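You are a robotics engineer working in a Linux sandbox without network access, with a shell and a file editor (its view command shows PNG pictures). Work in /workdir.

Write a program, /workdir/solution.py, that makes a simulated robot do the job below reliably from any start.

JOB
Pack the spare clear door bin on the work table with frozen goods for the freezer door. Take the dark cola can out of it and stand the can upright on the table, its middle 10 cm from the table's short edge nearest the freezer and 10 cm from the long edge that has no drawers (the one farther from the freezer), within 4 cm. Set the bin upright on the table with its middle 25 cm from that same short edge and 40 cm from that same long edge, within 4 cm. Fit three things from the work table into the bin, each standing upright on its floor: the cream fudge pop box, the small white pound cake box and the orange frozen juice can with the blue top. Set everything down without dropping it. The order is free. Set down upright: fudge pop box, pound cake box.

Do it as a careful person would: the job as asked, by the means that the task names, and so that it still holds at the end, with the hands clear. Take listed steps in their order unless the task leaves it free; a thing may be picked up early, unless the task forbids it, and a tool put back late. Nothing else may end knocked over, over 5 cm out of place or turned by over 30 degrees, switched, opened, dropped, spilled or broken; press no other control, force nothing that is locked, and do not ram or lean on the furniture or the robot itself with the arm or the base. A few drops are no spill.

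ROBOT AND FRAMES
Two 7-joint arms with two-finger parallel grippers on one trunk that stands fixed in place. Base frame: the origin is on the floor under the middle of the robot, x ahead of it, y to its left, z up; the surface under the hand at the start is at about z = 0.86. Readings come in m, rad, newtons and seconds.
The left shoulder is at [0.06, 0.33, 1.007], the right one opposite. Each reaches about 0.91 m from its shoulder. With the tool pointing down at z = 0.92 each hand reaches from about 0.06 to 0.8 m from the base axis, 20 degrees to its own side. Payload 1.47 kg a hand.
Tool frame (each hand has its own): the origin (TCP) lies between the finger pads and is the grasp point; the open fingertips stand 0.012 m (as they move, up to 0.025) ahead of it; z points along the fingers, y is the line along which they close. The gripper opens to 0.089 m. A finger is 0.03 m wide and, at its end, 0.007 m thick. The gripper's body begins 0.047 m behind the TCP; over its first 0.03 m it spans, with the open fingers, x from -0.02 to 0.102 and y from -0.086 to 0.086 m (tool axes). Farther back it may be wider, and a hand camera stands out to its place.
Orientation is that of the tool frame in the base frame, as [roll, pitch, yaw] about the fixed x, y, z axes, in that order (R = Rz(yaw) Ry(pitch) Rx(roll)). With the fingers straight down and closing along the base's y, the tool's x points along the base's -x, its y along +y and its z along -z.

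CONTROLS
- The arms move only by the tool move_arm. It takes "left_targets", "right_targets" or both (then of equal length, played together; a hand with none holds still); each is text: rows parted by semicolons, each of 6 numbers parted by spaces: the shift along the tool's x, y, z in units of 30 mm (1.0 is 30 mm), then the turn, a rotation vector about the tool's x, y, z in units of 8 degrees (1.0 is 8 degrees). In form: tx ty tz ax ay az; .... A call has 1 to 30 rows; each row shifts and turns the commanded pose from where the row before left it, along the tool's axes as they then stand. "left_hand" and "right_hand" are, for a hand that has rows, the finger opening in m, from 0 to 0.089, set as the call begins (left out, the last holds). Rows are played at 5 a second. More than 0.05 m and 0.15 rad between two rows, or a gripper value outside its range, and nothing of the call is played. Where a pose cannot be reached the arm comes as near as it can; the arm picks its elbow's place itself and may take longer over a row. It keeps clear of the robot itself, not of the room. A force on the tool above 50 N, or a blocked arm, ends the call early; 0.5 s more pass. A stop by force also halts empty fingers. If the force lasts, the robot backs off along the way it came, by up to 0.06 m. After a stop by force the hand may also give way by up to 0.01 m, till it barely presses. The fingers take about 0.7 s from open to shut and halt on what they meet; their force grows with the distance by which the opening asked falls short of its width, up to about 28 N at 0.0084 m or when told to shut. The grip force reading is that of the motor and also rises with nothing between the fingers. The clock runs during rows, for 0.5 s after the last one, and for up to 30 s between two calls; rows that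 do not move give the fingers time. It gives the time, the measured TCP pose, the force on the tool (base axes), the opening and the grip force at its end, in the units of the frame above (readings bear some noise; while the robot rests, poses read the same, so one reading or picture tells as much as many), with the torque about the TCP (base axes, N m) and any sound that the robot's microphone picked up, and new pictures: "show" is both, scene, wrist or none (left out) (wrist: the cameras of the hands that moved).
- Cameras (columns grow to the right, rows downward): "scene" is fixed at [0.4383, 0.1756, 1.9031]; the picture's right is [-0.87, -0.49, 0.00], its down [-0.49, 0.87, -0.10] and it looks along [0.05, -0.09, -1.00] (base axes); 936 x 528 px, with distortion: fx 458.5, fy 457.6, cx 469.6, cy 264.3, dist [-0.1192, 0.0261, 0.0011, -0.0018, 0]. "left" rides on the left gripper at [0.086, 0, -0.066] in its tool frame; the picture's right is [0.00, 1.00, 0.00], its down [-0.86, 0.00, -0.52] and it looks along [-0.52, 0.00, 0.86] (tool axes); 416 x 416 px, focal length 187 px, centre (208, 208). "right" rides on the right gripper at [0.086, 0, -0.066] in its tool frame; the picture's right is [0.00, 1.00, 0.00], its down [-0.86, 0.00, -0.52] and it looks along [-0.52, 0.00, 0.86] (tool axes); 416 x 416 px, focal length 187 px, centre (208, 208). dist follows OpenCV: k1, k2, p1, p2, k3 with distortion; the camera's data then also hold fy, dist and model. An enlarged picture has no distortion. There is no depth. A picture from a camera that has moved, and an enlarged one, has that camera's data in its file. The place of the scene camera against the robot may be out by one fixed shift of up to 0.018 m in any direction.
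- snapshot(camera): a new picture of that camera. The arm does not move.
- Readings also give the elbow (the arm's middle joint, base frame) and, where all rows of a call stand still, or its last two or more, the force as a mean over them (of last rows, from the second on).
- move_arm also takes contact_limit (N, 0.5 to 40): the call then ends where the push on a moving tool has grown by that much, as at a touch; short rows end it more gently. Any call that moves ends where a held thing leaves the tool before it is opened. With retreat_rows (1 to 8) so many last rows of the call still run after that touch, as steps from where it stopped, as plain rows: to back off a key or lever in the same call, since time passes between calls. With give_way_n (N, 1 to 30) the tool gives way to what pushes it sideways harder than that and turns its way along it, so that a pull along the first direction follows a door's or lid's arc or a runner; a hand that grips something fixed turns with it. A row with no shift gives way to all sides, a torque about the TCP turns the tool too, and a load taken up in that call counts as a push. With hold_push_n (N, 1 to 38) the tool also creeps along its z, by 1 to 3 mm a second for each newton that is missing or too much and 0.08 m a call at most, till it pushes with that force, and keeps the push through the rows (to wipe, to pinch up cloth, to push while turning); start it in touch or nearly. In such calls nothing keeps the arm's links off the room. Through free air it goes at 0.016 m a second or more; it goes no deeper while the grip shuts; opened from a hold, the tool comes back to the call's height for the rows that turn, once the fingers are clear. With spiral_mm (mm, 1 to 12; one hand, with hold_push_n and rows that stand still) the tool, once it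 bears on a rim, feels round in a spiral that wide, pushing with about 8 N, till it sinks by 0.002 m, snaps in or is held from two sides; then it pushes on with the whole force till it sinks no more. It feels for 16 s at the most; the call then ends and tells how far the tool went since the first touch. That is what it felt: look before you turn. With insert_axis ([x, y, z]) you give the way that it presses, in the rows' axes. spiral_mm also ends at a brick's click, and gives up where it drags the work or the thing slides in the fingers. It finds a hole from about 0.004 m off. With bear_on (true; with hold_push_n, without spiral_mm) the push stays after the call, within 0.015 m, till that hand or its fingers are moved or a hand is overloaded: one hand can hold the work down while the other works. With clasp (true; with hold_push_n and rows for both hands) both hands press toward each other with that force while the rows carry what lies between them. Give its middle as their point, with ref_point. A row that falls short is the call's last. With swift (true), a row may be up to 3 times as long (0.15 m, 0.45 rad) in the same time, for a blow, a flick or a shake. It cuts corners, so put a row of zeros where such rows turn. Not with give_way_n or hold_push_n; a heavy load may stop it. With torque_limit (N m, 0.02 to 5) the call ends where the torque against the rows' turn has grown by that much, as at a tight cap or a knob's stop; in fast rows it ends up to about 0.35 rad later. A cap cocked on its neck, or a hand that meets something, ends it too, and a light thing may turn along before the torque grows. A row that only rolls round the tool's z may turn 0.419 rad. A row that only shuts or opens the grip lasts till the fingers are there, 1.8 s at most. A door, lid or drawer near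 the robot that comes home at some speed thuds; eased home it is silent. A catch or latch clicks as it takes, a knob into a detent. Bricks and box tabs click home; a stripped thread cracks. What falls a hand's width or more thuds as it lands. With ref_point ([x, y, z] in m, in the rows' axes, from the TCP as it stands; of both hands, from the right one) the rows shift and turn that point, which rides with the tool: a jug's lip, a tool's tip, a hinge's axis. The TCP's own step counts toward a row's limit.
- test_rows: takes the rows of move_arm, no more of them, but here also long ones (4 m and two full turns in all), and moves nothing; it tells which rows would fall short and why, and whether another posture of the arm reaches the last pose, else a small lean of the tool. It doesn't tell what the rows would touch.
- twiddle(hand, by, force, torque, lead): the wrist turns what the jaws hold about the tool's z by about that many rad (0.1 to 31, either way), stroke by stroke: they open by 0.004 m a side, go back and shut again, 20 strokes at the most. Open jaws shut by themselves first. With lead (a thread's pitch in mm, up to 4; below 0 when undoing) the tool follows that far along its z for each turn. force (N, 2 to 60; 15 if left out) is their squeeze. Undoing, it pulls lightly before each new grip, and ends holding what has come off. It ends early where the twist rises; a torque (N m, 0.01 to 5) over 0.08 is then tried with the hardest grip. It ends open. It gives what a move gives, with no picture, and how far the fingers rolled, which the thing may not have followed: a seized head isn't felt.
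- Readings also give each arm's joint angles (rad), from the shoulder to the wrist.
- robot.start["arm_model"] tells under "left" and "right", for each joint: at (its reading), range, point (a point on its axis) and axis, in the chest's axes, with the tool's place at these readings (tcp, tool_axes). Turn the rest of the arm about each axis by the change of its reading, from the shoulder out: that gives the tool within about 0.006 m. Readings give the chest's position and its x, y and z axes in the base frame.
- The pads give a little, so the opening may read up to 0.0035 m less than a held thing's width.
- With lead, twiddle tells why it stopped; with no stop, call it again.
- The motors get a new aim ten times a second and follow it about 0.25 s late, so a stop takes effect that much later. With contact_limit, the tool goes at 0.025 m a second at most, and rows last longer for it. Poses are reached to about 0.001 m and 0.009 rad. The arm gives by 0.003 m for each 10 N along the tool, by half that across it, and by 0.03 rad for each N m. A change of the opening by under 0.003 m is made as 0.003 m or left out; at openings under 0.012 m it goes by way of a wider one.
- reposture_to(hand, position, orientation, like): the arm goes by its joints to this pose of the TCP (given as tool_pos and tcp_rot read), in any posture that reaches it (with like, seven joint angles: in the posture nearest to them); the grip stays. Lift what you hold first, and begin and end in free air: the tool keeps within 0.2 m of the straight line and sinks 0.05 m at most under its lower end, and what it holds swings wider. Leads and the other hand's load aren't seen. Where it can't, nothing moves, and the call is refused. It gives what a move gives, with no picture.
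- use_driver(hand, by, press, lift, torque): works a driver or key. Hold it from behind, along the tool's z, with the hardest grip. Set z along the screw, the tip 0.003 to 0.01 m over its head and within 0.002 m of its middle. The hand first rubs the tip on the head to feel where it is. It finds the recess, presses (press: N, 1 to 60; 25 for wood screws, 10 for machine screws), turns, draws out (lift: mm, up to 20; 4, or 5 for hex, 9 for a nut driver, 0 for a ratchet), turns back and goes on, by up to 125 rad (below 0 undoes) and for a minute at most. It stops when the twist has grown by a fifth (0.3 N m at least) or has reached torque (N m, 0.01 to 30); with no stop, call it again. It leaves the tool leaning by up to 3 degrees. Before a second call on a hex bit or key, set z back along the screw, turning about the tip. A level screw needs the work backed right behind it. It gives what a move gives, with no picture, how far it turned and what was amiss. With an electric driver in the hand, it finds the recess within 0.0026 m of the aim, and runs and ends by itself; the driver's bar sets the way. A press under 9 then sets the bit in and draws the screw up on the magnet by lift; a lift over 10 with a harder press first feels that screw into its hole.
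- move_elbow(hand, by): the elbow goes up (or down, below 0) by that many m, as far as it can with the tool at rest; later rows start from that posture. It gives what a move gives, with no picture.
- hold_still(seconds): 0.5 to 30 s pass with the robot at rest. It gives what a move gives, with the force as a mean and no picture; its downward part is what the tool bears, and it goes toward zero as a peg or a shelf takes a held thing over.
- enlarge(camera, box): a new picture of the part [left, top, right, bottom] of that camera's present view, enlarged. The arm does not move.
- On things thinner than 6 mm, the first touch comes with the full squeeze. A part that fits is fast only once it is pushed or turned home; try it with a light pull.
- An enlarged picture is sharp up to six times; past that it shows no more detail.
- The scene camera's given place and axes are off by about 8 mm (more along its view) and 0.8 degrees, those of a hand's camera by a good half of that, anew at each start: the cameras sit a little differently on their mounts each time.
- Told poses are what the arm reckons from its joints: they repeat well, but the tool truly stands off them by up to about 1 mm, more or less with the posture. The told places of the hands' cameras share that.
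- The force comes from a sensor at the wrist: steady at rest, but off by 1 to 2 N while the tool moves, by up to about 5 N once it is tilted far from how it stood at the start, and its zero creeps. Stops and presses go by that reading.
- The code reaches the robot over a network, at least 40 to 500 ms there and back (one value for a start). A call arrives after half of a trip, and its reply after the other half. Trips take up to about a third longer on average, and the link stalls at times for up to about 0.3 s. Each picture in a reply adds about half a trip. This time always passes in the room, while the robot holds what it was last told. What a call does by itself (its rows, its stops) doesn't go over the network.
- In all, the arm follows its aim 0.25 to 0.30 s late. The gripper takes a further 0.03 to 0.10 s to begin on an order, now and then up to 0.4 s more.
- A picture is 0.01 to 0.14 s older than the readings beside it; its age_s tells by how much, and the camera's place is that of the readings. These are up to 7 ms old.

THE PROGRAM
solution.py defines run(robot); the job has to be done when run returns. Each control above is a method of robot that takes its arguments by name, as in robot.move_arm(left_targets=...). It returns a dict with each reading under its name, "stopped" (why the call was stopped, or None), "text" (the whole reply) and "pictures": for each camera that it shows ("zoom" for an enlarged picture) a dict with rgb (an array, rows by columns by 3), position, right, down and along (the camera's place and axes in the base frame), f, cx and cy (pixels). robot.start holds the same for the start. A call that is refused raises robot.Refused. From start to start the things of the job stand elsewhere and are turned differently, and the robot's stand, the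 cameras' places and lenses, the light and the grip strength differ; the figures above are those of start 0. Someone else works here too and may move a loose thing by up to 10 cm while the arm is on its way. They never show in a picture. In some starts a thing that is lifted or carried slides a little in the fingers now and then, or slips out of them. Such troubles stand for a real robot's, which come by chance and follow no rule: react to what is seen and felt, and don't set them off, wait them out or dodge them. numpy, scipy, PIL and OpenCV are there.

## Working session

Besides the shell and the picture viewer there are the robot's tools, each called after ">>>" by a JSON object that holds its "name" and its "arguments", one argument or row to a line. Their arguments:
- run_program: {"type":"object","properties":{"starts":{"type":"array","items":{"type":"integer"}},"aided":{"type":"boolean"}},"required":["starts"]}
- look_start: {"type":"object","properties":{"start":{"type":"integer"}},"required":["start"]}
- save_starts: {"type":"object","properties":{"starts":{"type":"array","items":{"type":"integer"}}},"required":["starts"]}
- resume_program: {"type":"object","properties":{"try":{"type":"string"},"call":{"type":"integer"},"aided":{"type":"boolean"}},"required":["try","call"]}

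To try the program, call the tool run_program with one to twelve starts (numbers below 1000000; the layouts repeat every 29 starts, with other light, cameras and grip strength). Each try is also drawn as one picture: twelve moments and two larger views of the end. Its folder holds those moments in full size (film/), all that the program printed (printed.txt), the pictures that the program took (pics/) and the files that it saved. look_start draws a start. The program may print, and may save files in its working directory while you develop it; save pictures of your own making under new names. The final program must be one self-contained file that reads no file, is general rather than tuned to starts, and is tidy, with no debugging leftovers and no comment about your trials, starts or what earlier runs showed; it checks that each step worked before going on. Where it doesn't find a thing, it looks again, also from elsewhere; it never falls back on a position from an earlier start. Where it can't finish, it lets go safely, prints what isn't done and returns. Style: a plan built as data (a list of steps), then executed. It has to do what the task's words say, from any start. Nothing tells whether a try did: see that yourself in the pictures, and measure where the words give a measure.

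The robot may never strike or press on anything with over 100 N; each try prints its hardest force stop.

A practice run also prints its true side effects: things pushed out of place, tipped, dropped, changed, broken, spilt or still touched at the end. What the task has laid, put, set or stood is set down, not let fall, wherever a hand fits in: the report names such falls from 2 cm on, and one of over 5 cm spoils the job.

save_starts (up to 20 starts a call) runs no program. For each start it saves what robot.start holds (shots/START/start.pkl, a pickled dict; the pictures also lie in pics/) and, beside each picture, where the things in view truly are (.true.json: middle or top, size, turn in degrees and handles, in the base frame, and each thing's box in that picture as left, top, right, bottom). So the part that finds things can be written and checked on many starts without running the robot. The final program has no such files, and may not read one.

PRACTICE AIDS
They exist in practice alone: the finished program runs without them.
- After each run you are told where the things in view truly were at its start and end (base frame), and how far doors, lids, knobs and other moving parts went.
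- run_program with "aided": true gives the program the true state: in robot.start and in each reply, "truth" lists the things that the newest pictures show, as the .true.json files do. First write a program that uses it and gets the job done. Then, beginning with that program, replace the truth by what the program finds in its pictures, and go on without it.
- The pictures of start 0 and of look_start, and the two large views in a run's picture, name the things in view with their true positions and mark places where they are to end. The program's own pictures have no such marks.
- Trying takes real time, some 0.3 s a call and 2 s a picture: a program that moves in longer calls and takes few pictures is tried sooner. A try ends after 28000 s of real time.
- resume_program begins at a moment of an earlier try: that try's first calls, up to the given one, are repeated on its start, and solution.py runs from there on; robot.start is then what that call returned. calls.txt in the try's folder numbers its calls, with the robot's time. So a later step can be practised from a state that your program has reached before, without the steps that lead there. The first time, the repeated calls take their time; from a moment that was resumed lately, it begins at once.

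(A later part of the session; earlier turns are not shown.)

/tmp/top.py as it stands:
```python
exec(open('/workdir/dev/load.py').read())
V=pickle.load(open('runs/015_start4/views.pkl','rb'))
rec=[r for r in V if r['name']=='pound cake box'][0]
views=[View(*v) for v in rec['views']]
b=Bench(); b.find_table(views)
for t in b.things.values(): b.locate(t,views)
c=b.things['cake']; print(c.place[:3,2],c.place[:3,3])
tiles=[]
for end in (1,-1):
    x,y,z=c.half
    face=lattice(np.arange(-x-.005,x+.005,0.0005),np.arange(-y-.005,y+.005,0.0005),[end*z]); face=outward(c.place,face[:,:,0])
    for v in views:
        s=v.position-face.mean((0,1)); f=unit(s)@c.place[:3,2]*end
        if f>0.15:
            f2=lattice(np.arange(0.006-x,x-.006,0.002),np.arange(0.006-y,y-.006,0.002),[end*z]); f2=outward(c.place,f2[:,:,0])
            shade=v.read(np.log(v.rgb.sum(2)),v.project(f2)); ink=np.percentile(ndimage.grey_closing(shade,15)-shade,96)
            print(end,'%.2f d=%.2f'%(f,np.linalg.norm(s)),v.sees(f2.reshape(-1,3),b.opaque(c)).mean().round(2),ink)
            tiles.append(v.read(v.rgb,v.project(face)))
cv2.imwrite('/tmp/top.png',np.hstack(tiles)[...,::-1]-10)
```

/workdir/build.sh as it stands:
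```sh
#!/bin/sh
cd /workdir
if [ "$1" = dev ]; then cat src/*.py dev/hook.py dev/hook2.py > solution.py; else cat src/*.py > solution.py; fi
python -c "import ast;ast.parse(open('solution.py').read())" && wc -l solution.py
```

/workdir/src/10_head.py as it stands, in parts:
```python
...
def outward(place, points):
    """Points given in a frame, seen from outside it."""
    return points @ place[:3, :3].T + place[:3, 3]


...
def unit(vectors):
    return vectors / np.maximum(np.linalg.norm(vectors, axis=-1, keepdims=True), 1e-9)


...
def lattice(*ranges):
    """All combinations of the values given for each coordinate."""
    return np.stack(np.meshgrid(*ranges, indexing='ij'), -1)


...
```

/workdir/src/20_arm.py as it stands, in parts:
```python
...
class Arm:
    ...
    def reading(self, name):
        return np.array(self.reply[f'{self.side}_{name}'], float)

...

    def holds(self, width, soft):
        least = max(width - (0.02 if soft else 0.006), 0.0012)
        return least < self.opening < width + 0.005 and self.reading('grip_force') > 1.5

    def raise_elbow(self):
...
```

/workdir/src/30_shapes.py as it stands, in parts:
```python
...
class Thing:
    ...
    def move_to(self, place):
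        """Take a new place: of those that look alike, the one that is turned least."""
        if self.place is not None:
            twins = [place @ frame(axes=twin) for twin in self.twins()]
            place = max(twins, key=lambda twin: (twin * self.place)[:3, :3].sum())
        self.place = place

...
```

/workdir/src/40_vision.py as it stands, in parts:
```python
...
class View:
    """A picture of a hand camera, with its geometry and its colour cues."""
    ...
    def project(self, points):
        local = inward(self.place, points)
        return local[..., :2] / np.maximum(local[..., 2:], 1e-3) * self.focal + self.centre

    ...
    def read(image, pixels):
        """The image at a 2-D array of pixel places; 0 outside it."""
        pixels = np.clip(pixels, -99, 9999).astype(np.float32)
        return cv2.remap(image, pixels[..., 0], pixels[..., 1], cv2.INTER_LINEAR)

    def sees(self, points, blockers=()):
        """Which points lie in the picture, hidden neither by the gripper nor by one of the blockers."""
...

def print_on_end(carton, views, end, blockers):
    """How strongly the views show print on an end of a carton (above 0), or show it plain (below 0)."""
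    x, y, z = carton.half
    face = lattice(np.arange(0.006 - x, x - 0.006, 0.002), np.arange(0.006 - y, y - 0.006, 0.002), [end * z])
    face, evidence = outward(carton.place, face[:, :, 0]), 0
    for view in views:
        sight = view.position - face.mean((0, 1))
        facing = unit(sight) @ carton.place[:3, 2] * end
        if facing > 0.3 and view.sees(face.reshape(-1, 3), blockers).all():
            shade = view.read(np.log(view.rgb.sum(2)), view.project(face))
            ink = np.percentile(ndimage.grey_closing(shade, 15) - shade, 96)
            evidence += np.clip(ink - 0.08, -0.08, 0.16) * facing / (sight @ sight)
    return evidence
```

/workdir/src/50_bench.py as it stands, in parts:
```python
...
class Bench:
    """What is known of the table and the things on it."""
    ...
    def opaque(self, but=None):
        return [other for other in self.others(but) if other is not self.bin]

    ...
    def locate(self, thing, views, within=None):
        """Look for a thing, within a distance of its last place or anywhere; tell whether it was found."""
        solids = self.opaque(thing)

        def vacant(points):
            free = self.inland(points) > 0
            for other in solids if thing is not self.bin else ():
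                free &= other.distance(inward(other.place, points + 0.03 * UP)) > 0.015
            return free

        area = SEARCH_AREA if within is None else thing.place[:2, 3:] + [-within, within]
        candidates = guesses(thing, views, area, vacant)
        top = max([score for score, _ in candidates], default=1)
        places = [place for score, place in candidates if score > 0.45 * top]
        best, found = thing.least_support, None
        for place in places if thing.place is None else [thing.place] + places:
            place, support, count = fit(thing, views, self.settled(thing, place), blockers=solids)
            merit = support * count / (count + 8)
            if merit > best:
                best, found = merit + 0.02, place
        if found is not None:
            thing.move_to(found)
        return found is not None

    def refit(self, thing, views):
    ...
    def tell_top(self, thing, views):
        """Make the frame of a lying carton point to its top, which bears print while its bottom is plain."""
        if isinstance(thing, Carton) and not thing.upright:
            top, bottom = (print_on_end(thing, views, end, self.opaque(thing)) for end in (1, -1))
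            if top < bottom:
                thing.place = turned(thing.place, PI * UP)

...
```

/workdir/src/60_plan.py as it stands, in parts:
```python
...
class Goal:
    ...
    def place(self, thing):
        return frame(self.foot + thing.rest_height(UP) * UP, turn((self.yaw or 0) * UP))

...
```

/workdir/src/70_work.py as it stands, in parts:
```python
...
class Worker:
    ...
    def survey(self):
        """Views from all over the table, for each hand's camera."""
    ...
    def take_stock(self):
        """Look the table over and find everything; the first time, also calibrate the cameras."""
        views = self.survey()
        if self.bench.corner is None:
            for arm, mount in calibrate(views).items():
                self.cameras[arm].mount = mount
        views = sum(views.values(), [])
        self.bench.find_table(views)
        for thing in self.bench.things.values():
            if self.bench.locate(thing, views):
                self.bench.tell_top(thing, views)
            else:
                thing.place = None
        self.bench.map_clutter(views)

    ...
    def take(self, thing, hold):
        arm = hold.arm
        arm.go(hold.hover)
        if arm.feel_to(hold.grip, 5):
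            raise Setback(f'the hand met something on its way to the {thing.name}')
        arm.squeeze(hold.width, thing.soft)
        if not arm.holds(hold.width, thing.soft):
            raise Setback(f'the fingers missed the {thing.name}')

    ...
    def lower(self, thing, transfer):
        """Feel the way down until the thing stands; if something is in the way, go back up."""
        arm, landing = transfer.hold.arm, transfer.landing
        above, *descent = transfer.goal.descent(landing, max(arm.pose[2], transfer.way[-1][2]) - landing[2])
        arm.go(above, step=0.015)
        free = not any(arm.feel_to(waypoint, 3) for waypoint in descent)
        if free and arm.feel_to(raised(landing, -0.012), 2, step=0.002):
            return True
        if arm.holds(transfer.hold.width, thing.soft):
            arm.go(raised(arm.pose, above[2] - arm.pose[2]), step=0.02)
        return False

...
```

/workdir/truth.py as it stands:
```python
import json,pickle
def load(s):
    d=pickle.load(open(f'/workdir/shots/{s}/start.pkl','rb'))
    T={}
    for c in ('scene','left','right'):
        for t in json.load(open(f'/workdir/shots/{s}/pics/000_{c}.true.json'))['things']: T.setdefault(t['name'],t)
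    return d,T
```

```bash
cd /workdir && ls runs/*start4 runs/017_start0; cat /tmp/p.py
```

```text
runs/007_start4:
calls.txt
film
film.png
pics
printed.txt
solution.py

runs/010_start4:
calls.txt
film
film.png
pics
printed.txt
solution.py
survey.pkl
survey.pkl.mount
survey.pkl.pl

runs/015_start4:
calls.txt
ends.png
film
film.png
pics
printed.txt
solution.py

runs/017_start0:
calls.txt
film
film.png
log.txt
pics
printed.txt
solution.py
views.pkl
exec(open('/workdir/dev/load.py').read())
from truth import load
class R: pass
def bring(self,th,goals):
    t=time.time(); g=goals(); tr=self.choose(th,g); th.place=tool_frame(tr.landing)@tr.hold.held
    print('  ',th.name[:6],tr.hold.arm.side,np.round(tr.hold.grip,2).tolist(),tr.hold.width,'->',np.round(tr.landing,2).tolist(),len(tr.way),'G' if any(tr.goal is x for x in g) else 's','%.1f'%(time.time()-t))
Worker.bring=bring
for n in sys.argv[1:]:
    f=glob.glob('runs/*start%s/survey.pkl'%n)[0]
    V,T,m=survey(f); r=R(); r.start=load(int(n))[0]
    w=Worker(r); b=w.bench
    b.corner,b.width,P=pickle.load(open(f+'.pl','rb'))
    for k in P: b.things[k].place=P[k]; b.tell_top(b.things[k],V)
    c=b.things['cake']; b.map_clutter(V); print(f,print_on_end(c,V,1,b.opaque(c)),print_on_end(c,V,-1,b.opaque(c)),c.place[:3,2])
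    for _ in range(10):
        l=steps_left(b)
        if not l: break
        carry_out(l[0],w)
```

```bash
cd /workdir && python - <<'E'
s=open('/tmp/top.py').read()
s=s.replace("""V=pickle.load(open('runs/015_start4/views.pkl','rb'))
rec=[r for r in V if r['name']=='pound cake box'][0]
views=[View(*v) for v in rec['views']]""","views,T,m=survey('runs/010_start4/survey.pkl')")
open('/tmp/top.py','w').write(s)
E
python /tmp/top.py
```

```text
[1.  0.3 0. ] [0.7 0.4 0.9]
-1 0.40 d=0.44 1.0 0.10710772
-1 0.47 d=0.48 1.0 0.12574726
-1 0.38 d=0.44 1.0 0.08673676
-1 0.53 d=0.66 0.08 0.17049496
-1 0.28 d=0.64 0.91 6.0782757
-1 0.53 d=0.68 0.01 0.0
-1 0.49 d=0.68 0.0 0.0[ WARN:0@9.909] global loadsave.cpp:1063 imwrite_ Unsupported depth image for selected encoder is fallbacked to CV_8U.
```

View /tmp/top.png

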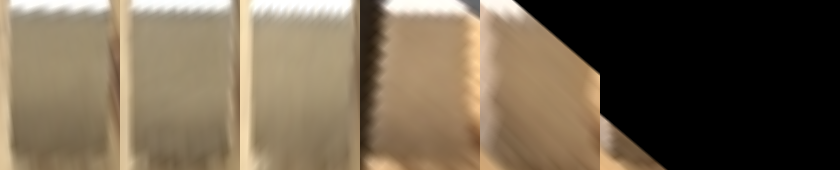

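```bash
cd /workdir && cat > /tmp/top.py <<'E'
exec(open('/workdir/dev/load.py').read())
tiles=[]
for f in sorted(glob.glob('runs/*/survey.pkl'))[:7]:
    views,T,m=survey(f); b=Bench()
    b.corner,b.width,P=pickle.load(open(f+'.pl','rb'))
    for k in P: b.things[k].place=P[k]
    for key in ('cake','fudge'):
      c=b.things[key]; out=[]
      for end in (1,-1):
        x,y,z=c.half
        g=lattice(np.arange(0.006-x,x-.006,0.002),np.arange(0.006-y,y-.006,0.002),[end*z])[:,:,0]; f2=outward(c.place,g)
        for v in views:
            s=v.position-f2.mean((0,1)); fa=unit(s)@c.place[:3,2]*end
            if fa>0.3 and v.sees(f2.reshape(-1,3),b.opaque(c)).all():
                shade=v.read(np.log(v.rgb.sum(2)),v.project(f2)).ravel(); u,w=g[...,0].ravel(),g[...,1].ravel()
                A=np.c_[u*0+1,u,w,u*u,w*w,u*w]; r=shade-A@np.linalg.lstsq(A,shade)[0]
                out.append('%.2f/%.2f:%.3f'%(fa,np.linalg.norm(s),r.std()))
                if key=='cake' and len(tiles)<24: tiles.append(cv2.resize(v.read(v.rgb,v.project(f2)),None,fx=2.5,fy=2.5))
      print(f[5:16],key,' '.join(out[:6]))
cv2.imwrite('/tmp/top.png',(np.hstack(tiles)[...,::-1]-10).clip(0,255).astype(np.uint8))
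E
python /tmp/top.py
```

```text
009_start0/ cake 0.92/0.35:0.035 1.00/0.34:0.084 0.86/0.39:0.023 0.90/0.36:0.008
009_start0/ fudge 0.89/0.34:0.252 0.90/0.37:0.270 0.93/0.35:0.275
010_start1/ cake 0.97/0.34:0.106 1.00/0.34:0.096 0.99/0.33:0.089
010_start1/ fudge 0.94/0.38:0.067 0.78/0.42:0.029
010_start10 cake 0.90/0.38:0.102 0.78/0.43:0.086 0.83/0.39:0.079
010_start10 fudge 0.87/0.38:0.175
010_start16 cake 0.77/0.42:0.092 0.91/0.37:0.111 0.78/0.41:0.058
010_start16 fudge 0.89/0.41:0.111
010_start2/ cake 0.76/0.42:0.046 0.92/0.36:0.007 0.70/0.50:0.033
010_start2/ fudge 0.88/0.37:0.098 0.92/0.34:0.085
010_start26 cake 0.93/0.34:0.096 1.00/0.33:0.119 0.87/0.38:0.039 0.92/0.34:0.008
010_start26 fudge 0.85/0.35:0.025 1.00/0.36:0.094 0.86/0.39:0.039 0.89/0.36:0.009
010_start4/ cake 0.40/0.44:0.014 0.47/0.48:0.018 0.38/0.44:0.015
010_start4/ fudge 0.83/0.35:0.119 0.97/0.37:0.123 0.84/0.39:0.090 0.88/0.36:0.077
```

View /tmp/top.png

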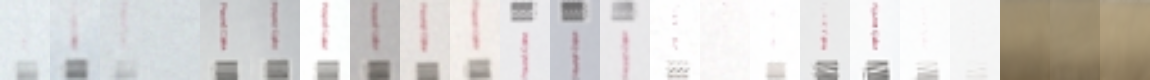

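```bash
cd /workdir && python - <<'E'
def sub(p,a,b,n=1):
    s=open(p).read(); assert s.count(a)>=1,(p,a); s=s.replace(a,b) if n==0 else s.replace(a,b,n); open(p,'w').write(s)
s=open('src/40_vision.py').read()
i=s.index('def print_on_end')
s=s[:i]+'''def print_on_end(carton, views, end, blockers):
    """How strongly the views show print on an end of a carton (above 0), or show it plain (below 0)."""
    x, y, z = carton.half
    face = lattice(np.arange(0.007 - x, x - 0.006, 0.002), np.arange(0.007 - y, y - 0.006, 0.002), [end * z])
    u, v, _ = face.reshape(-1, 3).T
    smooth = np.c_[np.ones_like(u), u, v, u * u, u * v, v * v]
    face, evidence = outward(carton.place, face.reshape(-1, 3)), 0
    for view in views:
        sight = view.position - face.mean(0)
        facing = unit(sight) @ carton.place[:3, 2] * end
        if facing > 0.3 and view.sees(face, blockers).all():
            shade = view.read(np.log(view.rgb.mean(2)), view.project(face)[None])[0]
            ink = np.std(shade - smooth @ np.linalg.lstsq(smooth, shade)[0])
            washed_out = np.median(shade) > np.log(250)
            evidence += np.clip(ink - 0.045, 0 if washed_out else -0.03, 0.06) * facing / (sight @ sight)
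    return evidence
'''
open('src/40_vision.py','w').write(s)
sub('src/50_bench.py',"""            thing.move_to(found)
        return""","""            thing.move_to(found)
            self.tell_top(thing, views)
        return""")
sub('src/70_work.py',"""            if self.bench.locate(thing, views):
                self.bench.tell_top(thing, views)
            else:
                thing.place = None
""","""            if not self.bench.locate(thing, views):
                thing.place = None
""")
sub('src/20_arm.py',"""    def holds(self, width, soft):
        least = max(width - (0.02 if soft else 0.006), 0.0012)
        return least < self.opening < width + 0.005 and self.reading('grip_force') > 1.5
""","""    def holds(self, width):
        return max(width - 0.02, 0.0012) < self.opening < width + 0.005 and self.reading('grip_force') > 1.5
""")
sub('src/70_work.py',"holds(hold.width, thing.soft)","holds(hold.width)",0)
sub('src/70_work.py',"holds(transfer.hold.width, thing.soft)","holds(transfer.hold.width)",0)
E
grep -n "soft" src/*.py | cut -c1-140; ./build.sh dev; python /tmp/p.py 4 6
```

```text
src/20_arm.py:139:    def squeeze(self, width, soft):
src/20_arm.py:140:        """Shut the fingers on a thing; on a soft one only until they press with the least force that holds it."""
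src/20_arm.py:141:        if not soft:
src/30_shapes.py:99:    soft: bool = False
src/30_shapes.py:171:    def __init__(self, name, size, soft=False):
src/30_shapes.py:172:        super().__init__(name, size, soft)
src/30_shapes.py:318:        'cake': Carton('pound cake box', (0.075, 0.05, 0.125), soft=True),
src/70_work.py:190:        arm.squeeze(hold.width, thing.soft)
1654 solution.py
runs/010_start4/survey.pkl 0 -0.17755281478003843 [1.  0.3 0. ]
   cola c right [0.56, 0.03, 0.95, 3.14, 0.0] 0.065 -> [0.3, -0.2, 0.95, 3.14, 0.0] 4 G 0.7
   door b left [0.5, 0.03, 0.94, 1.57, 0.0] 0.0025 -> [0.39, 0.1, 0.94, 1.57, 0.0] 2 G 0.1
   frozen left [0.55, 0.43, 0.94, 3.14, 0.0] 0.064 -> [0.42, 0.16, 0.95, 3.14, 0.0] 3 G 0.6
   pound  left [0.7, 0.38, 0.91, 3.43, 0.0] 0.05 -> [0.53, 0.35, 0.91, 3.53, 0.0] 2 s 0.2
   pound  left [0.55, 0.36, 0.92, 3.53, 0.65] 0.05 -> [0.51, 0.34, 0.95, 3.53, -0.92] 3 s 0.2
   pound  left [0.53, 0.35, 0.96, 1.96, 0.0] 0.075 -> [0.42, 0.05, 0.96, 3.14, 0.0] 4 G 0.2
   fudge  right [0.61, -0.19, 0.96, 3.61, 0.0] 0.05 -> [0.48, 0.1, 0.96, 4.71, -0.0] 3 G 0.2
runs/010_start6/survey.pkl 0.15050579599638192 0 [0. 0. 1.]
   cola c right [0.56, 0.03, 0.95, 3.53, 0.0] 0.065 -> [0.3, -0.2, 0.95, 3.53, 0.0] 4 G 0.6
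   door b left [0.49, 0.03, 0.94, 1.57, 0.0] 0.0025 -> [0.39, 0.1, 0.94, 1.57, 0.0] 2 G 0.1
   pound  left [0.68, 0.34, 0.96, 3.48, 0.0] 0.05 -> [0.5, 0.41, 0.96, 3.53, 0.0] 3 s 0.2
   frozen left [0.63, 0.28, 0.91, 1.9, 0.65] 0.064 -> [0.37, 0.34, 0.93, 1.96, -0.92] 3 s 0.2
   frozen left [0.38, 0.32, 0.94, 3.14, 0.0] 0.064 -> [0.42, 0.16, 0.95, 3.14, -0.0] 3 G 0.5
   pound  left [0.5, 0.41, 0.96, 1.96, 0.0] 0.075 -> [0.42, 0.05, 0.96, 3.14, 0.0] 3 G 0.2
   fudge  right [0.53, -0.24, 0.96, 2.97, 0.0] 0.05 -> [0.48, 0.11, 0.96, 4.71, 0.0] 3 G 0.2
```

>>> {"name": "run_program", "arguments": {
  "starts": [4,6,5,1],
  "aided": true
}}

```text
start 4: the program ran to its end; ended at 456 s after 266 calls; force stops 0; side effects: pressed on freezer with the arm or base; picture: runs/018_start4/film.png
truly, at the start (base frame, m): drink can middle [0.56, 0.034, 0.921], turned 90.0 degrees; work table top [0.9, 0.1, 0.86], turned 90.0 degrees; door bin middle [0.563, 0.034, 0.908], turned 90.0 degrees; fudge pop box middle [0.609, -0.192, 0.922], turned 27.0 degrees; spare door bin top [0.56, 0.034, 0.863], turned 90.0 degrees; pound cake box middle [0.697, 0.38, 0.897], turned 50.0 degrees; frozen juice can middle [0.547, 0.431, 0.915], turned 98.0 degrees
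truly, at the end (base frame, m): drink can middle [0.302, -0.201, 0.917], turned 90.0 degrees; work table top [0.9, 0.1, 0.86], turned 90.0 degrees; door bin middle [0.52, 0.416, 0.908], turned 180.0 degrees; fudge pop box middle [0.609, -0.192, 0.922], turned 27.0 degrees; spare door bin top [0.52, 0.414, 0.863], turned 180.0 degrees; pound cake box middle [0.595, 0.384, 0.926], turned -1.0 degrees; frozen juice can middle [0.472, 0.384, 0.919], turned 98.0 degrees
truly, parts that move: cloth drawer slides from 0 (shut) to 360 (open) mm: -0 at the start, -0 to -0 on the way, -0 at the end
the door bin was not as expected
no way was found to move the frozen juice can
left arm: stopped in row 6 (left hand): the arm was blocked (forearm on something outside); the commanded pose is now the measured one
left arm: stopped in row 7 (left hand): the arm was blocked (forearm on something outside); the commanded pose is now the measured one
left arm: stopped in row 3 (left hand): the arm was blocked (forearm on something outside); the commanded pose is now the measured one
left arm: stopped in row 6 (left hand): the arm was blocked (forearm on something outside); the commanded pose is now the measured one
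left arm: stopped in row 7 (left hand): the arm was blocked (forearm on something outside); the commanded pose is now the measured one

start 6: the program ran to its end; ended at 248 s after 131 calls; force stops 0; side effects: none; picture: runs/018_start6/film.png
truly, at the start (base frame, m): drink can middle [0.56, 0.033, 0.921], turned 90.0 degrees; work table top [0.9, 0.1, 0.86], turned 90.0 degrees; door bin middle [0.562, 0.033, 0.908], turned 90.0 degrees; fudge pop box middle [0.53, -0.241, 0.922], turned -10.0 degrees; spare door bin top [0.56, 0.033, 0.863], turned 90.0 degrees; pound cake box middle [0.684, 0.34, 0.922], turned 19.0 degrees; frozen juice can middle [0.627, 0.296, 0.891], turned -164.0 degrees
truly, at the end (base frame, m): drink can middle [0.304, -0.198, 0.917], turned 90.0 degrees; work table top [0.9, 0.1, 0.86], turned 90.0 degrees; door bin middle [0.456, 0.099, 0.908], turned 90.0 degrees; fudge pop box middle [0.53, -0.241, 0.922], turned -10.0 degrees; spare door bin top [0.453, 0.099, 0.863], turned 90.0 degrees; pound cake box middle [0.501, 0.411, 0.922], turned 22.0 degrees; frozen juice can middle [0.626, 0.295, 0.892], turned -163.0 degrees
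truly, parts that move: cloth drawer slides from 0 (shut) to 360 (open) mm: -0 at the start, -0 to -0 on the way, -0 at the end
left arm: stopped in row 4 (left hand): the arm was blocked (forearm on something outside); the commanded pose is now the measured one
left arm: stopped in row 2 (left hand): the arm was blocked (forearm on something outside); the commanded pose is now the measured one
left arm: stopped in row 4 (left hand): the arm was blocked (forearm on something outside); the commanded pose is now the measured one
left arm: the arm fell short
left arm: the arm fell short
left arm: the arm fell short
left arm: the arm fell short
left arm: the arm fell short
left arm: the arm fell short
left arm: the arm fell short
left arm: the arm fell short

start 5: the program ran to its end; ended at 272 s after 148 calls; force stops 0; side effects: pops broken; picture: runs/018_start5/film.png
truly, at the start (base frame, m): drink can middle [0.649, 0.15, 0.921], turned 90.0 degrees; work table top [0.95, 0.15, 0.86], turned 90.0 degrees; door bin middle [0.651, 0.15, 0.908], turned 90.0 degrees; fudge pop box middle [0.618, -0.142, 0.922], turned 138.0 degrees; spare door bin top [0.649, 0.15, 0.863], turned 90.0 degrees; pound cake box middle [0.866, 0.454, 0.922], turned 51.0 degrees; frozen juice can middle [0.716, 0.436, 0.915], turned -97.0 degrees
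truly, at the end (base frame, m): drink can middle [0.355, -0.151, 0.917], turned 91.0 degrees; work table top [0.95, 0.15, 0.86], turned 90.0 degrees; door bin middle [0.502, 0.145, 0.908], turned 90.0 degrees; fudge pop box middle [0.533, 0.153, 0.926], turned 90.0 degrees; spare door bin top [0.5, 0.145, 0.863], turned 90.0 degrees; pound cake box middle [0.467, 0.092, 0.926], turned 90.0 degrees; frozen juice can middle [0.469, 0.204, 0.919], turned -98.0 degrees
truly, parts that move: cloth drawer slides from 0 (shut) to 360 (open) mm: -0 at the start, -0 to -0 on the way, -0 at the end
no way was found to move the pound cake box
no way was found to move the fudge pop box

start 1: the program ran to its end; ended at 300 s after 176 calls; force stops 0; side effects: pops broken; picture: runs/018_start1/film.png
truly, at the start (base frame, m): drink can middle [0.641, 0.1, 0.921], turned 90.0 degrees; work table top [0.9, 0.1, 0.86], turned 90.0 degrees; door bin middle [0.643, 0.1, 0.908], turned 90.0 degrees; fudge pop box middle [0.7, -0.17, 0.922], turned 159.0 degrees; spare door bin top [0.641, 0.1, 0.863], turned 90.0 degrees; pound cake box middle [0.418, 0.334, 0.922], turned 47.0 degrees; frozen juice can middle [0.543, 0.431, 0.915], turned -89.0 degrees
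truly, at the end (base frame, m): drink can middle [0.302, -0.202, 0.917], turned 158.0 degrees; work table top [0.9, 0.1, 0.86], turned 90.0 degrees; door bin middle [0.451, 0.097, 0.908], turned 89.0 degrees; fudge pop box middle [0.481, 0.105, 0.926], turned -91.0 degrees; spare door bin top [0.449, 0.097, 0.863], turned 89.0 degrees; pound cake box middle [0.414, 0.043, 0.926], turned 89.0 degrees; frozen juice can middle [0.419, 0.155, 0.919], turned -89.0 degrees
truly, parts that move: cloth drawer slides from 0 (shut) to 360 (open) mm: -0 at the start, -0 to -0 on the way, -0 at the end; kitchen scale tare button slides from 0 (shut) to 2 (open) mm: -0 at the start, -0 to -0 on the way, -0 at the end
the pound cake box slipped out of the fingers
the fudge pop box could not be set down
```

```bash
cd /workdir && for s in 5 1; do echo == $s; grep -v "refit\|locate.*True" runs/018_start$s/log.txt | sed -n '/juice/,$p' | cut -c1-170; done
```

```text
== 5
 65 126.0 PLAN frozen juice can left [0.716, 0.437, 0.943, 3.142, -0.2] w 0.064 to [0.468, 0.203, 0.946, 3.142, -0.2] GOAL 0.5s
 70 138.3 plan frozen juice can left [0.716, 0.437, 0.943, 3.127, -0.2] w 0.064 to [0.468, 0.203, 0.946, 3.142, -0.2] GOAL 0.0s
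 74 143.8 load frozen juice can slid [ 0.6 -0.1 -0.1] 0 deg err [-0.3 -0.   0.4  0. ] tilt 0/0   w 0.0628 23.0N
 74 143.8 plan frozen juice can left [0.484, 0.203, 1.065, 3.142, -0.2] w 0.064 to [0.468, 0.204, 0.946, 3.142, -0.193] GOAL 0.0s
 79 156.1    touch [ 0.2  0.4 13.5] [ 0.  -0.3 -2.5]
 84 159.9 PLAN pound cake box left [0.866, 0.455, 0.957, 2.452, -0.95] w 0.075 to [0.5, 0.47, 0.957, 2.749, -0.95] spot 0.2s
 91 174.4    STOP move_arm stopped in row 1 (left hand): the held thing left the tool; the commanded pose is now the  []
 96 180.0    squeezed 0.0608 6.3
 96 180.0 plan pound cake box left [0.864, 0.458, 0.958, 2.469, -0.951] w 0.075 to [0.5, 0.47, 0.957, 2.749, -0.95] spot 0.1s
100 185.3 load pound cake box slid [-0.8 -0.  -0.8] -5 deg err [-5.2  2.2 -0.   0.4] tilt 5/0  0.46/41 0.43/41 0.43/41 0.36/38 w 0.0608 6.1N
100 185.3 SETBACK in choose no way was found to move the pound cake box
101 188.2    touch [ 0.4 -0.1  7.8] [ 0.3 -0.1 -3. ]
106 192.3 PLAN pound cake box left [0.504, 0.469, 0.966, 2.745, 0.0] w 0.075 to [0.465, 0.092, 0.969, 3.142, 0.0] GOAL 0.2s
112 203.2    STOP move_arm stopped in row 1 (left hand): the held thing left the tool; the commanded pose is now the  []
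116 206.9    squeezed 0.0628 5.0
116 206.9 plan pound cake box left [0.505, 0.469, 0.967, 2.749, -0.004] w 0.075 to [0.465, 0.092, 0.969, 3.142, 0.0] GOAL 0.0s
120 213.4 load pound cake box slid [-0.9 -0.   1.1] -0 deg err [-1.5  0.  -0.  -0. ] tilt 0/0   w 0.0624 3.9N
120 213.4 plan pound cake box left [0.477, 0.092, 1.088, 3.142, 0.0] w 0.075 to [0.466, 0.092, 0.97, 3.138, -0.005] GOAL 0.0s
125 225.5    touch [ 0.7 -0.2 13.1] [ 0.2 -0.4 -2.7]
130 229.5 PLAN fudge pop box right [0.617, -0.142, 0.966, 5.548, -0.2] w 0.05 to [0.529, 0.154, 0.969, 4.713, -0.2] GOAL 0.3s
137 249.1 plan fudge pop box right [0.618, -0.142, 0.966, 5.549, -0.2] w 0.05 to [0.529, 0.154, 0.969, 4.713, -0.2] GOAL 0.1s
141 255.0 load fudge pop box slid [-11.1  -0.4   4.9] -2 deg err [-1.3 -8.5 -6.5  0.3] tilt 2/0   w 0.0437 20.0N
141 255.0 SETBACK in choose no way was found to move the fudge pop box
142 261.6    touch [-1.3  0.1  3.8] [-0.3 -0.8 -4.9]
== 1
 65 127.0 PLAN frozen juice can left [0.543, 0.431, 0.943, 3.142, 0.0] w 0.064 to [0.418, 0.155, 0.946, 3.142, 0.0] GOAL 0.6s
 70 139.3 plan frozen juice can left [0.544, 0.431, 0.943, 3.125, -0.0] w 0.064 to [0.418, 0.155, 0.946, 3.142, 0.0] GOAL 0.0s
 74 144.8 load frozen juice can slid [ 0.1 -0.3 -3.3] 1 deg err [ 0.3 -0.   0.7  0. ] tilt 1/0   w 0.0619 27.8N
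 74 144.8 plan frozen juice can left [0.434, 0.155, 1.065, 3.142, 0.0] w 0.064 to [0.421, 0.155, 0.943, 3.142, 0.01] GOAL 0.0s
 79 157.1    touch [-0.7  0.2 13.3] [-0.4  0.  -3.1]
 84 161.0 PLAN pound cake box left [0.418, 0.334, 0.957, 2.385, 0.0] w 0.075 to [0.415, 0.043, 0.96, 3.139, 0.0] GOAL 0.2s
 90 171.5    STOP move_arm stopped in row 1 (left hand): the held thing left the tool; the commanded pose is now the  []
 90 171.5    squeezed 0.0689 2.6
 90 171.5 plan pound cake box left [0.418, 0.335, 0.956, 2.39, 0.004] w 0.075 to [0.415, 0.043, 0.96, 3.139, 0.0] GOAL 0.1s
 92 178.1    TRUTH pound cake box [0.418, 0.335, 0.938] 47.0 -> [0.411, 0.065, 0.926] 89.0 tilt 0
 92 178.1    STOP move_arm  ['heard: thud']
 92 178.1 SETBACK in deliver the pound cake box slipped out of the fingers
 98 181.2 PLAN pound cake box left [0.411, 0.065, 0.978, 3.115, 0.0] w 0.075 to [0.415, 0.044, 0.978, 3.129, 0.0] GOAL 0.2s
106 192.9    squeezed 0.0645 4.0
106 192.9 plan pound cake box left [0.411, 0.065, 0.978, 3.118, -0.0] w 0.075 to [0.415, 0.044, 0.978, 3.129, 0.0] GOAL 0.0s
110 197.1 load pound cake box slid [-0.9 -0.   1.1] -1 deg err [-1.7 -0.4 -1.2  0.4] tilt 1/0   w 0.0640 2.5N
110 197.1 plan pound cake box left [0.427, 0.043, 1.097, 3.129, 0.0] w 0.075 to [0.414, 0.044, 0.979, 3.124, -0.013] GOAL 0.0s
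115 209.1    touch [-1.1  0.2 11.3] [-0.5 -0.1 -2.4]
120 212.8 PLAN fudge pop box right [0.7, -0.17, 0.966, 2.788, -0.2] w 0.05 to [0.477, 0.105, 0.969, 4.703, -0.2] GOAL 0.2s
126 228.2 plan fudge pop box right [0.699, -0.17, 0.966, 2.783, -0.2] w 0.05 to [0.477, 0.105, 0.969, 4.703, -0.2] GOAL 0.1s
130 234.1 load fudge pop box slid [-5.5  0.1 -8.9] -19 deg err [-0.2 -7.2  8.5  0.2] tilt 20/0   w 0.0424 22.9N
130 234.1 plan fudge pop box right [0.482, 0.105, 1.122, 4.703, -0.2] w 0.05 to [0.68, -0.045, 0.959, 4.712, -0.54] spot 0.2s
132 239.0    TRUTH fudge pop box [0.484, 0.104, 1.087] -91.0 -> [0.681, -0.031, 0.947] -90.0 tilt 17
134 239.0 load fudge pop box slid [19.9  0.1  9.2] 17 deg err [ 0.5 12.7  8.2  0. ] tilt 17/17  0.62/25 0.34/32 0.31/34 0.26/36 w 0.0429 23.2N
134 239.0 plan fudge pop box right [0.68, -0.045, 0.984, 4.712, -0.54] w 0.05 to [0.674, -0.055, 0.963, 4.32, -0.249] spot 0.2s
138 243.2 load fudge pop box slid [-2.8 -0.3 20.1] 3 deg err [  6.4  16.4 -16.3   0.5] tilt 3/0  0.36/33 0.36/24 0.33/34 0.32/34 w 0.0424 23.1N
138 243.2 plan fudge pop box right [0.674, -0.055, 0.988, 4.32, -0.249] w 0.05 to [0.644, -0.084, 0.984, 4.32, -0.203] spot 0.1s
142 246.5 load fudge pop box slid [ 0.9 -0.1  1.5] 1 deg err [  6.   16.4 -18.4   0. ] tilt 1/2  0.46/42 0.40/45 0.32/28 0.29/42 w 0.0424 23.0N
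142 246.5 plan fudge pop box right [0.644, -0.084, 1.009, 4.32, -0.203] w 0.05 to [0.614, -0.145, 0.985, 4.32, -0.191] spot 0.1s
146 249.6 load fudge pop box slid [-11.5   0.3  -3.9] -3 deg err [  1.6   4.4 -17.1   0. ] tilt 3/3  0.47/58 0.44/58 0.24/61 0.23/61 w 0.0424 22.7N
146 249.6 plan fudge pop box right [0.614, -0.145, 1.011, 4.32, -0.191] w 0.05 to [0.677, -0.047, 0.983, 4.32, -0.247] spot 0.1s
150 253.0 load fudge pop box slid [-0.5 -0.1 -1.4] 1 deg err [  2.4   5.4 -15.3   0.6] tilt 1/0  0.56/31 0.48/31 0.46/30 0.44/30 w 0.0424 23.3N
150 253.0 SETBACK in deliver the fudge pop box could not be set down
156 260.3 PLAN fudge pop box right [0.681, -0.048, 0.957, 4.321, -0.2] w 0.05 to [0.479, 0.105, 0.96, 4.706, -0.2] GOAL 0.1s
161 269.7 plan fudge pop box right [0.68, -0.048, 0.957, 4.317, -0.2] w 0.05 to [0.479, 0.105, 0.96, 4.706, -0.2] GOAL 0.1s
165 275.2 load fudge pop box slid [1.1 0.2 0.6] -1 deg err [ 0.6 -0.4  0.1  0.3] tilt 1/0   w 0.0411 25.7N
165 275.2 plan fudge pop box right [0.484, 0.105, 1.113, 4.706, -0.2] w 0.05 to [0.479, 0.104, 0.96, 4.708, -0.211] GOAL 0.1s
170 288.9    touch [ 1.8 -1.4 13.3] [ 0.1 -0.3 -5.2]
```

```bash
cd /workdir && echo == 4; grep -v "refit.*True" runs/018_start4/log.txt | sed -n '6,48p' | cut -c1-170; echo == 6;  grep -v "refit\|locate.*True" runs/018_start6/log.txt | sed -n '/cake/,$p' | head -16| cut -c1-170
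```

```text
== 4
 26  51.6 locate pound cake box True err [2.1 0.8 0.5 0. ] tilt 90/90 0.83/252 0.50/236 0.47/264 0.37/259 1.9s
 26  51.6 PLAN cola can right [0.561, 0.034, 0.95, 3.142, 0.0] w 0.065 to [0.303, -0.201, 0.947, 3.142, 0.0] GOAL 0.6s
 28  71.3 locate cola can True err [-0.2  0.2 -0.5  0. ] tilt 0/0 0.76/50 0.60/50 0.10/35 0.05/31 0.2s
 31  79.2 plan cola can right [0.56, 0.034, 0.95, 3.143, -0.0] w 0.065 to [0.303, -0.201, 0.947, 3.142, 0.0] GOAL 0.1s
 35  86.7 load cola can slid [ 0.8  0.  -0.1] -0 deg err [ 1.5 -0.3 -0.2  0. ] tilt 0/0  0.66/76 w 0.0659 21.7N
 35  86.7 plan cola can right [0.303, -0.201, 0.972, 3.142, 0.0] w 0.065 to [0.302, -0.201, 0.947, 3.142, -0.008] GOAL 0.0s
 40  93.8    touch [ 0.4 -0.  12. ] [ 0.1  0.3 -3.3]
 45  97.7 PLAN door bin left [0.496, 0.035, 0.944, 1.573, 0.0] w 0.0025 to [0.388, 0.099, 0.944, 1.571, 0.0] GOAL 0.1s
 48 107.7 locate door bin True err [-0.2 -1.6  0.   0.1] tilt 0/0 0.55/71 0.45/73 0.42/74 0.36/72 0.7s
 51 114.7 plan door bin left [0.495, 0.032, 0.944, 1.573, -0.0] w 0.0025 to [0.388, 0.099, 0.944, 1.571, 0.0] GOAL 0.1s
 55 118.0 load door bin slid [-4.4  0.3  3.5] -1 deg err [ 0.8  0.6 -0.9 -0.2] tilt 1/1  0.46/139 w 0.0036 19.9N
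 55 118.0 plan door bin left [0.388, 0.099, 0.969, 1.571, 0.0] w 0.0025 to [0.388, 0.096, 0.948, 1.57, -0.012] GOAL 0.0s
 60 125.5    touch [-0.2 -1.8 10.2] [-0.9 -0.1 -1. ]
 65 129.6 PLAN frozen juice can left [0.549, 0.431, 0.943, 3.142, 0.0] w 0.064 to [0.421, 0.154, 0.946, 3.142, 0.0] GOAL 0.6s
 67 134.1 locate frozen juice can True err [1.8 0.5 0.5 0. ] tilt 0/0 0.89/45 0.88/45 0.13/33 0.13/33 0.3s
 70 142.0 plan frozen juice can left [0.549, 0.431, 0.943, 3.142, -0.0] w 0.064 to [0.421, 0.154, 0.946, 3.142, 0.0] GOAL 0.0s
 74 147.4 load frozen juice can slid [-0.9 -0.  -2.9] 1 deg err [ 1.2  0.5 -0.5  0. ] tilt 1/0   w 0.0612 21.9N
 74 147.4 plan frozen juice can left [0.437, 0.154, 1.065, 3.142, 0.0] w 0.064 to [0.425, 0.155, 0.943, 3.142, 0.016] GOAL 0.0s
 79 159.5    touch [ 1.2 -0.3 12.9] [-0.4  0.1 -2.6]
 84 163.4 PLAN pound cake box left [0.699, 0.381, 0.907, 3.43, 0.0] w 0.05 to [0.53, 0.35, 0.907, 3.534, 0.0] spot 0.3s
 86 167.0 top pound cake box [1.  0.3 0. ] 0 0
 86 167.0 locate pound cake box True err [1.4 0.7 0.5 0. ] tilt 90/90 0.90/31 0.90/31 0.70/20 0.44/31 0.2s
 92 177.7    squeezed 0.0416 5.7
 92 177.7 plan pound cake box left [0.698, 0.381, 0.907, 3.434, -0.0] w 0.05 to [0.53, 0.35, 0.907, 3.534, 0.0] spot 0.1s
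 96 181.4 load pound cake box slid [-1.8 -0.1 -1.5] 0 deg err [-1.   0.4  1.5  0. ] tilt 90/90  0.48/52 0.32/45 0.30/55 0.29/53 w 0.0412 4.6N
 96 181.4 plan pound cake box left [0.53, 0.35, 0.932, 3.534, 0.0] w 0.05 to [0.532, 0.351, 0.905, 3.534, 0.008] spot 0.1s
101 188.7    touch [-1.3  0.7 14.2] [-0.7  0.1 -2.5]
106 193.2 PLAN pound cake box left [0.554, 0.36, 0.922, 3.535, 0.65] w 0.05 to [0.507, 0.341, 0.947, 3.534, -0.921] spot 0.1s
108 195.8 top pound cake box [0.9 0.4 0. ] 2.8155706263004987 0
108 195.8 locate pound cake box True err [2.5 1.2 0.5 0. ] tilt 90/90 1.00/31 0.68/32 0.44/32 0.35/31 0.3s
111 203.5    STOP move_arm stopped in row 1 (left hand): the held thing left the tool; the commanded pose is now the  []
114 206.7    squeezed 0.0416 4.8
114 206.7 plan pound cake box left [0.554, 0.36, 0.922, 3.538, 0.651] w 0.05 to [0.507, 0.341, 0.947, 3.534, -0.921] spot 0.1s
118 211.9 load pound cake box slid [ 0.  -0.   0.1] 0 deg err [-1.  -0.5 -0.1  0. ] tilt 0/1  0.47/49 0.44/49 0.37/49 0.30/50 w 0.0412 4.9N
118 211.9 plan pound cake box left [0.507, 0.341, 0.973, 3.534, -0.921] w 0.05 to [0.507, 0.341, 0.947, 3.534, -0.918] spot 0.1s
123 219.1    touch [ 0.9  0.8 12.4] [-1.4 -0.2 -2. ]
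128 223.0 PLAN pound cake box left [0.533, 0.351, 0.957, 1.971, 0.0] w 0.075 to [0.419, 0.043, 0.96, 3.136, 0.0] GOAL 0.2s
130 227.5 locate pound cake box True err [ 1.4 -1.2  0.5 -0.6] tilt 0/0 0.97/32 0.94/32 0.46/35 0.37/35 0.3s
136 237.5    STOP move_arm stopped in row 1 (left hand): the held thing left the tool; the commanded pose is now the  []
136 237.5    squeezed 0.0659 5.3
136 237.5 plan pound cake box left [0.533, 0.35, 0.957, 1.964, 0.003] w 0.075 to [0.419, 0.043, 0.96, 3.136, 0.0] GOAL 0.1s
140 244.4 load pound cake box slid [-1.3 -0.   1.3] 1 deg err [ 1.4 -0.1 -0.4  0. ] tilt 1/1   w 0.0644 2.5N
140 244.4 plan pound cake box left [0.431, 0.043, 1.079, 3.136, 0.0] w 0.075 to [0.421, 0.042, 0.961, 3.132, 0.012] GOAL 0.0s
== 6
 65 135.3 PLAN pound cake box left [0.684, 0.339, 0.957, 3.475, 0.0] w 0.05 to [0.5, 0.41, 0.957, 3.534, 0.0] spot 0.2s
 73 154.4    squeezed 0.0413 5.5
 73 154.4 plan pound cake box left [0.684, 0.339, 0.957, 3.467, -0.0] w 0.05 to [0.5, 0.41, 0.957, 3.534, 0.0] spot 0.1s
 77 160.4 load pound cake box slid [-2.  -0.  -1.7] 1 deg err [-2.7 -1.4  1.5 -0.4] tilt 0/0  0.43/56 0.37/56 0.33/58 0.25/63 w 0.0413 5.2N
 77 160.4 plan pound cake box left [0.5, 0.41, 0.982, 3.534, 0.0] w 0.05 to [0.502, 0.411, 0.955, 3.534, 0.012] spot 0.0s
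 82 167.7    touch [-1.5  0.4 14.6] [ 0.1  0.  -3.1]
 87 171.9 PLAN frozen juice can left [0.633, 0.278, 0.91, 1.918, 0.65] w 0.064 to [0.373, 0.337, 0.934, 1.963, -0.921] spot 0.2s
 89 176.6 locate frozen juice can False err [1.  0.5 0.  0. ] tilt 90/89 0.50/44 0.39/45 0.21/45 0.08/26 0.3s
 97 192.1    STOP move_arm stopped in row 4 (left hand): the arm was blocked (forearm on something outside); the comm []
 97 192.1 SETBACK in take_stock left arm: stopped in row 4 (left hand): the arm was blocked (forearm on something outside); the commanded pose is now the measured one
 97 192.1 PLAN frozen juice can left [0.633, 0.278, 0.91, 1.918, 0.65] w 0.064 to [0.373, 0.337, 0.934, 1.963, -0.921] spot 0.2s
 98 193.4    STOP move_arm stopped in row 2 (left hand): the arm was blocked (forearm on something outside); the comm []
 98 193.4 SETBACK in travel left arm: stopped in row 2 (left hand): the arm was blocked (forearm on something outside); the commanded pose is now the measured one
 98 193.4 PLAN frozen juice can left [0.633, 0.278, 0.91, 1.918, 0.65] w 0.064 to [0.373, 0.337, 0.934, 1.963, -0.921] spot 0.2s
100 197.0 locate frozen juice can False err [1.  0.5 0.  0. ] tilt 90/89 0.49/44 0.34/45 0.20/46 0.08/26 0.3s
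106 211.2    STOP move_arm stopped in row 4 (left hand): the arm was blocked (forearm on something outside); the comm []
```

View /workdir/runs/018_start4/film.png

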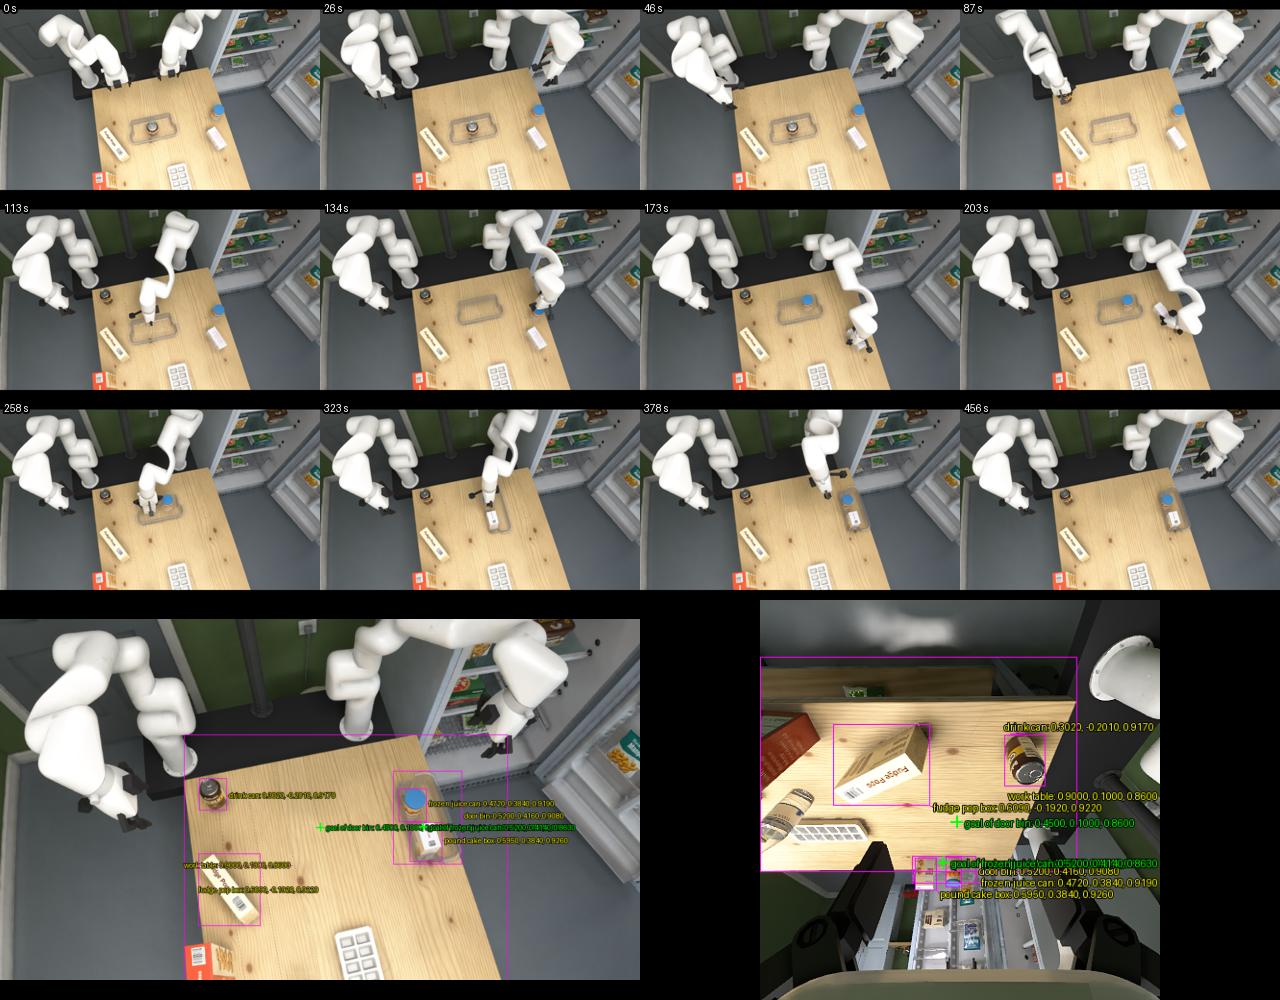

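```bash
cd /workdir && grep -v "refit.*True" runs/018_start4/log.txt | sed -n '49,75p' | cut -c1-150; sed -n '1,3p;90,98p' runs/018_start6/calls.txt | cut -c1-220
```

```text
145 256.5    touch [-1.1 -0.1 12.3] [-0.1  0.  -2.6]
150 260.5 PLAN frozen juice can left [0.425, 0.153, 0.946, 1.571, 0.0] w 0.064 to [0.421, 0.154, 0.946, 3.142, 0.0] GOAL 0.7s
152 265.1 locate frozen juice can True err [ 1.1 -2.  -0.5  0. ] tilt 0/0 0.83/46 0.80/45 0.30/25 0.20/21 0.3s
155 276.9    TRUTH door bin [0.455, 0.097, 0.908] 90.0 -> [0.459, 0.097, 0.908] 90.0 tilt 0
155 276.9    TRUTH pound cake box [0.417, 0.042, 0.926] -91.0 -> [0.423, 0.042, 0.926] -90.0 tilt 0
155 276.9 plan frozen juice can left [0.424, 0.152, 0.946, 1.568, -0.0] w 0.064 to [0.421, 0.154, 0.946, 3.142, 0.0] GOAL 0.0s
159 283.1 refit door bin False err [ -32.6  -94.7 -107.   -90. ] tilt 0/6 0.57/72 0.51/72 0.45/68 0.43/68
160 283.1 locate door bin False err [ -32.6  -94.7 -107.   -90. ] tilt 0/6 0.03/105 0.7s
160 283.1 SETBACK in look_at_load the door bin was not as expected
161 289.9    touch [-0.6  0.7 35.8] [ 0.3  0.1 -7.2]
162 291.4    TRUTH door bin [0.486, 0.192, 0.926] -180.0 -> [0.482, 0.192, 0.908] 180.0 tilt 0
166 294.1 refit door bin False err [-27.6 -95.7   0.  -90. ] tilt 0/0 0.07/110
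166 294.1 refit pound cake box False err [-122.9 -113.3   -0.5   88.1] tilt 0/0 0.10/64
166 294.1 PLAN frozen juice can left [0.432, 0.158, 0.972, 2.749, 0.0] w 0.064 to [0.421, 0.154, 0.972, 3.142, -0.0] GOAL 1.2s
168 297.4 locate frozen juice can True err [ 1.7 -0.4 -0.5  0. ] tilt 0/0 0.87/45 0.84/45 0.12/33 0.08/39 0.3s
171 304.1 plan frozen juice can left [0.433, 0.158, 0.972, 2.758, -0.0] w 0.064 to [0.421, 0.154, 0.972, 3.142, -0.0] GOAL 0.0s
175 308.4 refit door bin False err [-27.6 -95.7   0.  -90. ] tilt 0/0 0.85/77 0.05/110
176 308.4 locate door bin True err [ 2.6 -2.2  0.   0.2] tilt 0/0 0.39/111 0.09/111 0.7s
176 308.4 load frozen juice can slid [-1.5 -0.1  4.6] -0 deg err [ 1.6 -0.2 -0.4  0. ] tilt 1/1   w 0.0636 21.6N
176 308.4 plan frozen juice can left [0.437, 0.154, 1.091, 3.142, -0.0] w 0.064 to [0.427, 0.155, 0.977, 1.571, -0.007] GOAL 0.1s
180 314.3 load frozen juice can slid [ 0.8 -0.2 -0.9] -0 deg err [ 0.9 -1.7 -0.4  0. ] tilt 0/0   w 0.0636 21.3N
180 314.3 plan frozen juice can left [0.427, 0.171, 1.096, 1.571, -0.007] w 0.064 to [0.425, 0.157, 0.976, 1.571, -0.008] GOAL 0.0s
185 326.9    touch [-0.7 -1.7 12.7] [-0.3  0.1 -2.7]
190 330.6 PLAN frozen juice can left [0.425, 0.156, 0.964, 3.142, 0.0] w 0.064 to [0.41, 0.38, 0.961, 3.142, 0.0] spot 0.7s
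192 335.1 locate frozen juice can True err [ 2.  -0.3 -0.5  0. ] tilt 0/0 0.79/45 0.74/45 0.15/37 0.15/33 0.3s
195 346.1 plan frozen juice can left [0.426, 0.157, 0.964, 3.152, -0.0] w 0.064 to [0.44, 0.38, 0.961, 3.142, 0.0] spot 0.0s
196 348.8    TRUTH door bin [0.482, 0.192, 0.908] 180.0 -> [0.442, 0.188, 0.984] 177.0 tilt 39
1 1.4 s move_elbow
2 3.3 s move_arm
3 7.1 s reposture_to
90 183.1 s move_arm
91 184.2 s move_arm
92 184.4 s snapshot
93 188.0 s move_arm
94 188.2 s snapshot
95 190.3 s move_arm
96 190.6 s snapshot
97 192.1 s move_arm
98 193.4 s move_arm
```

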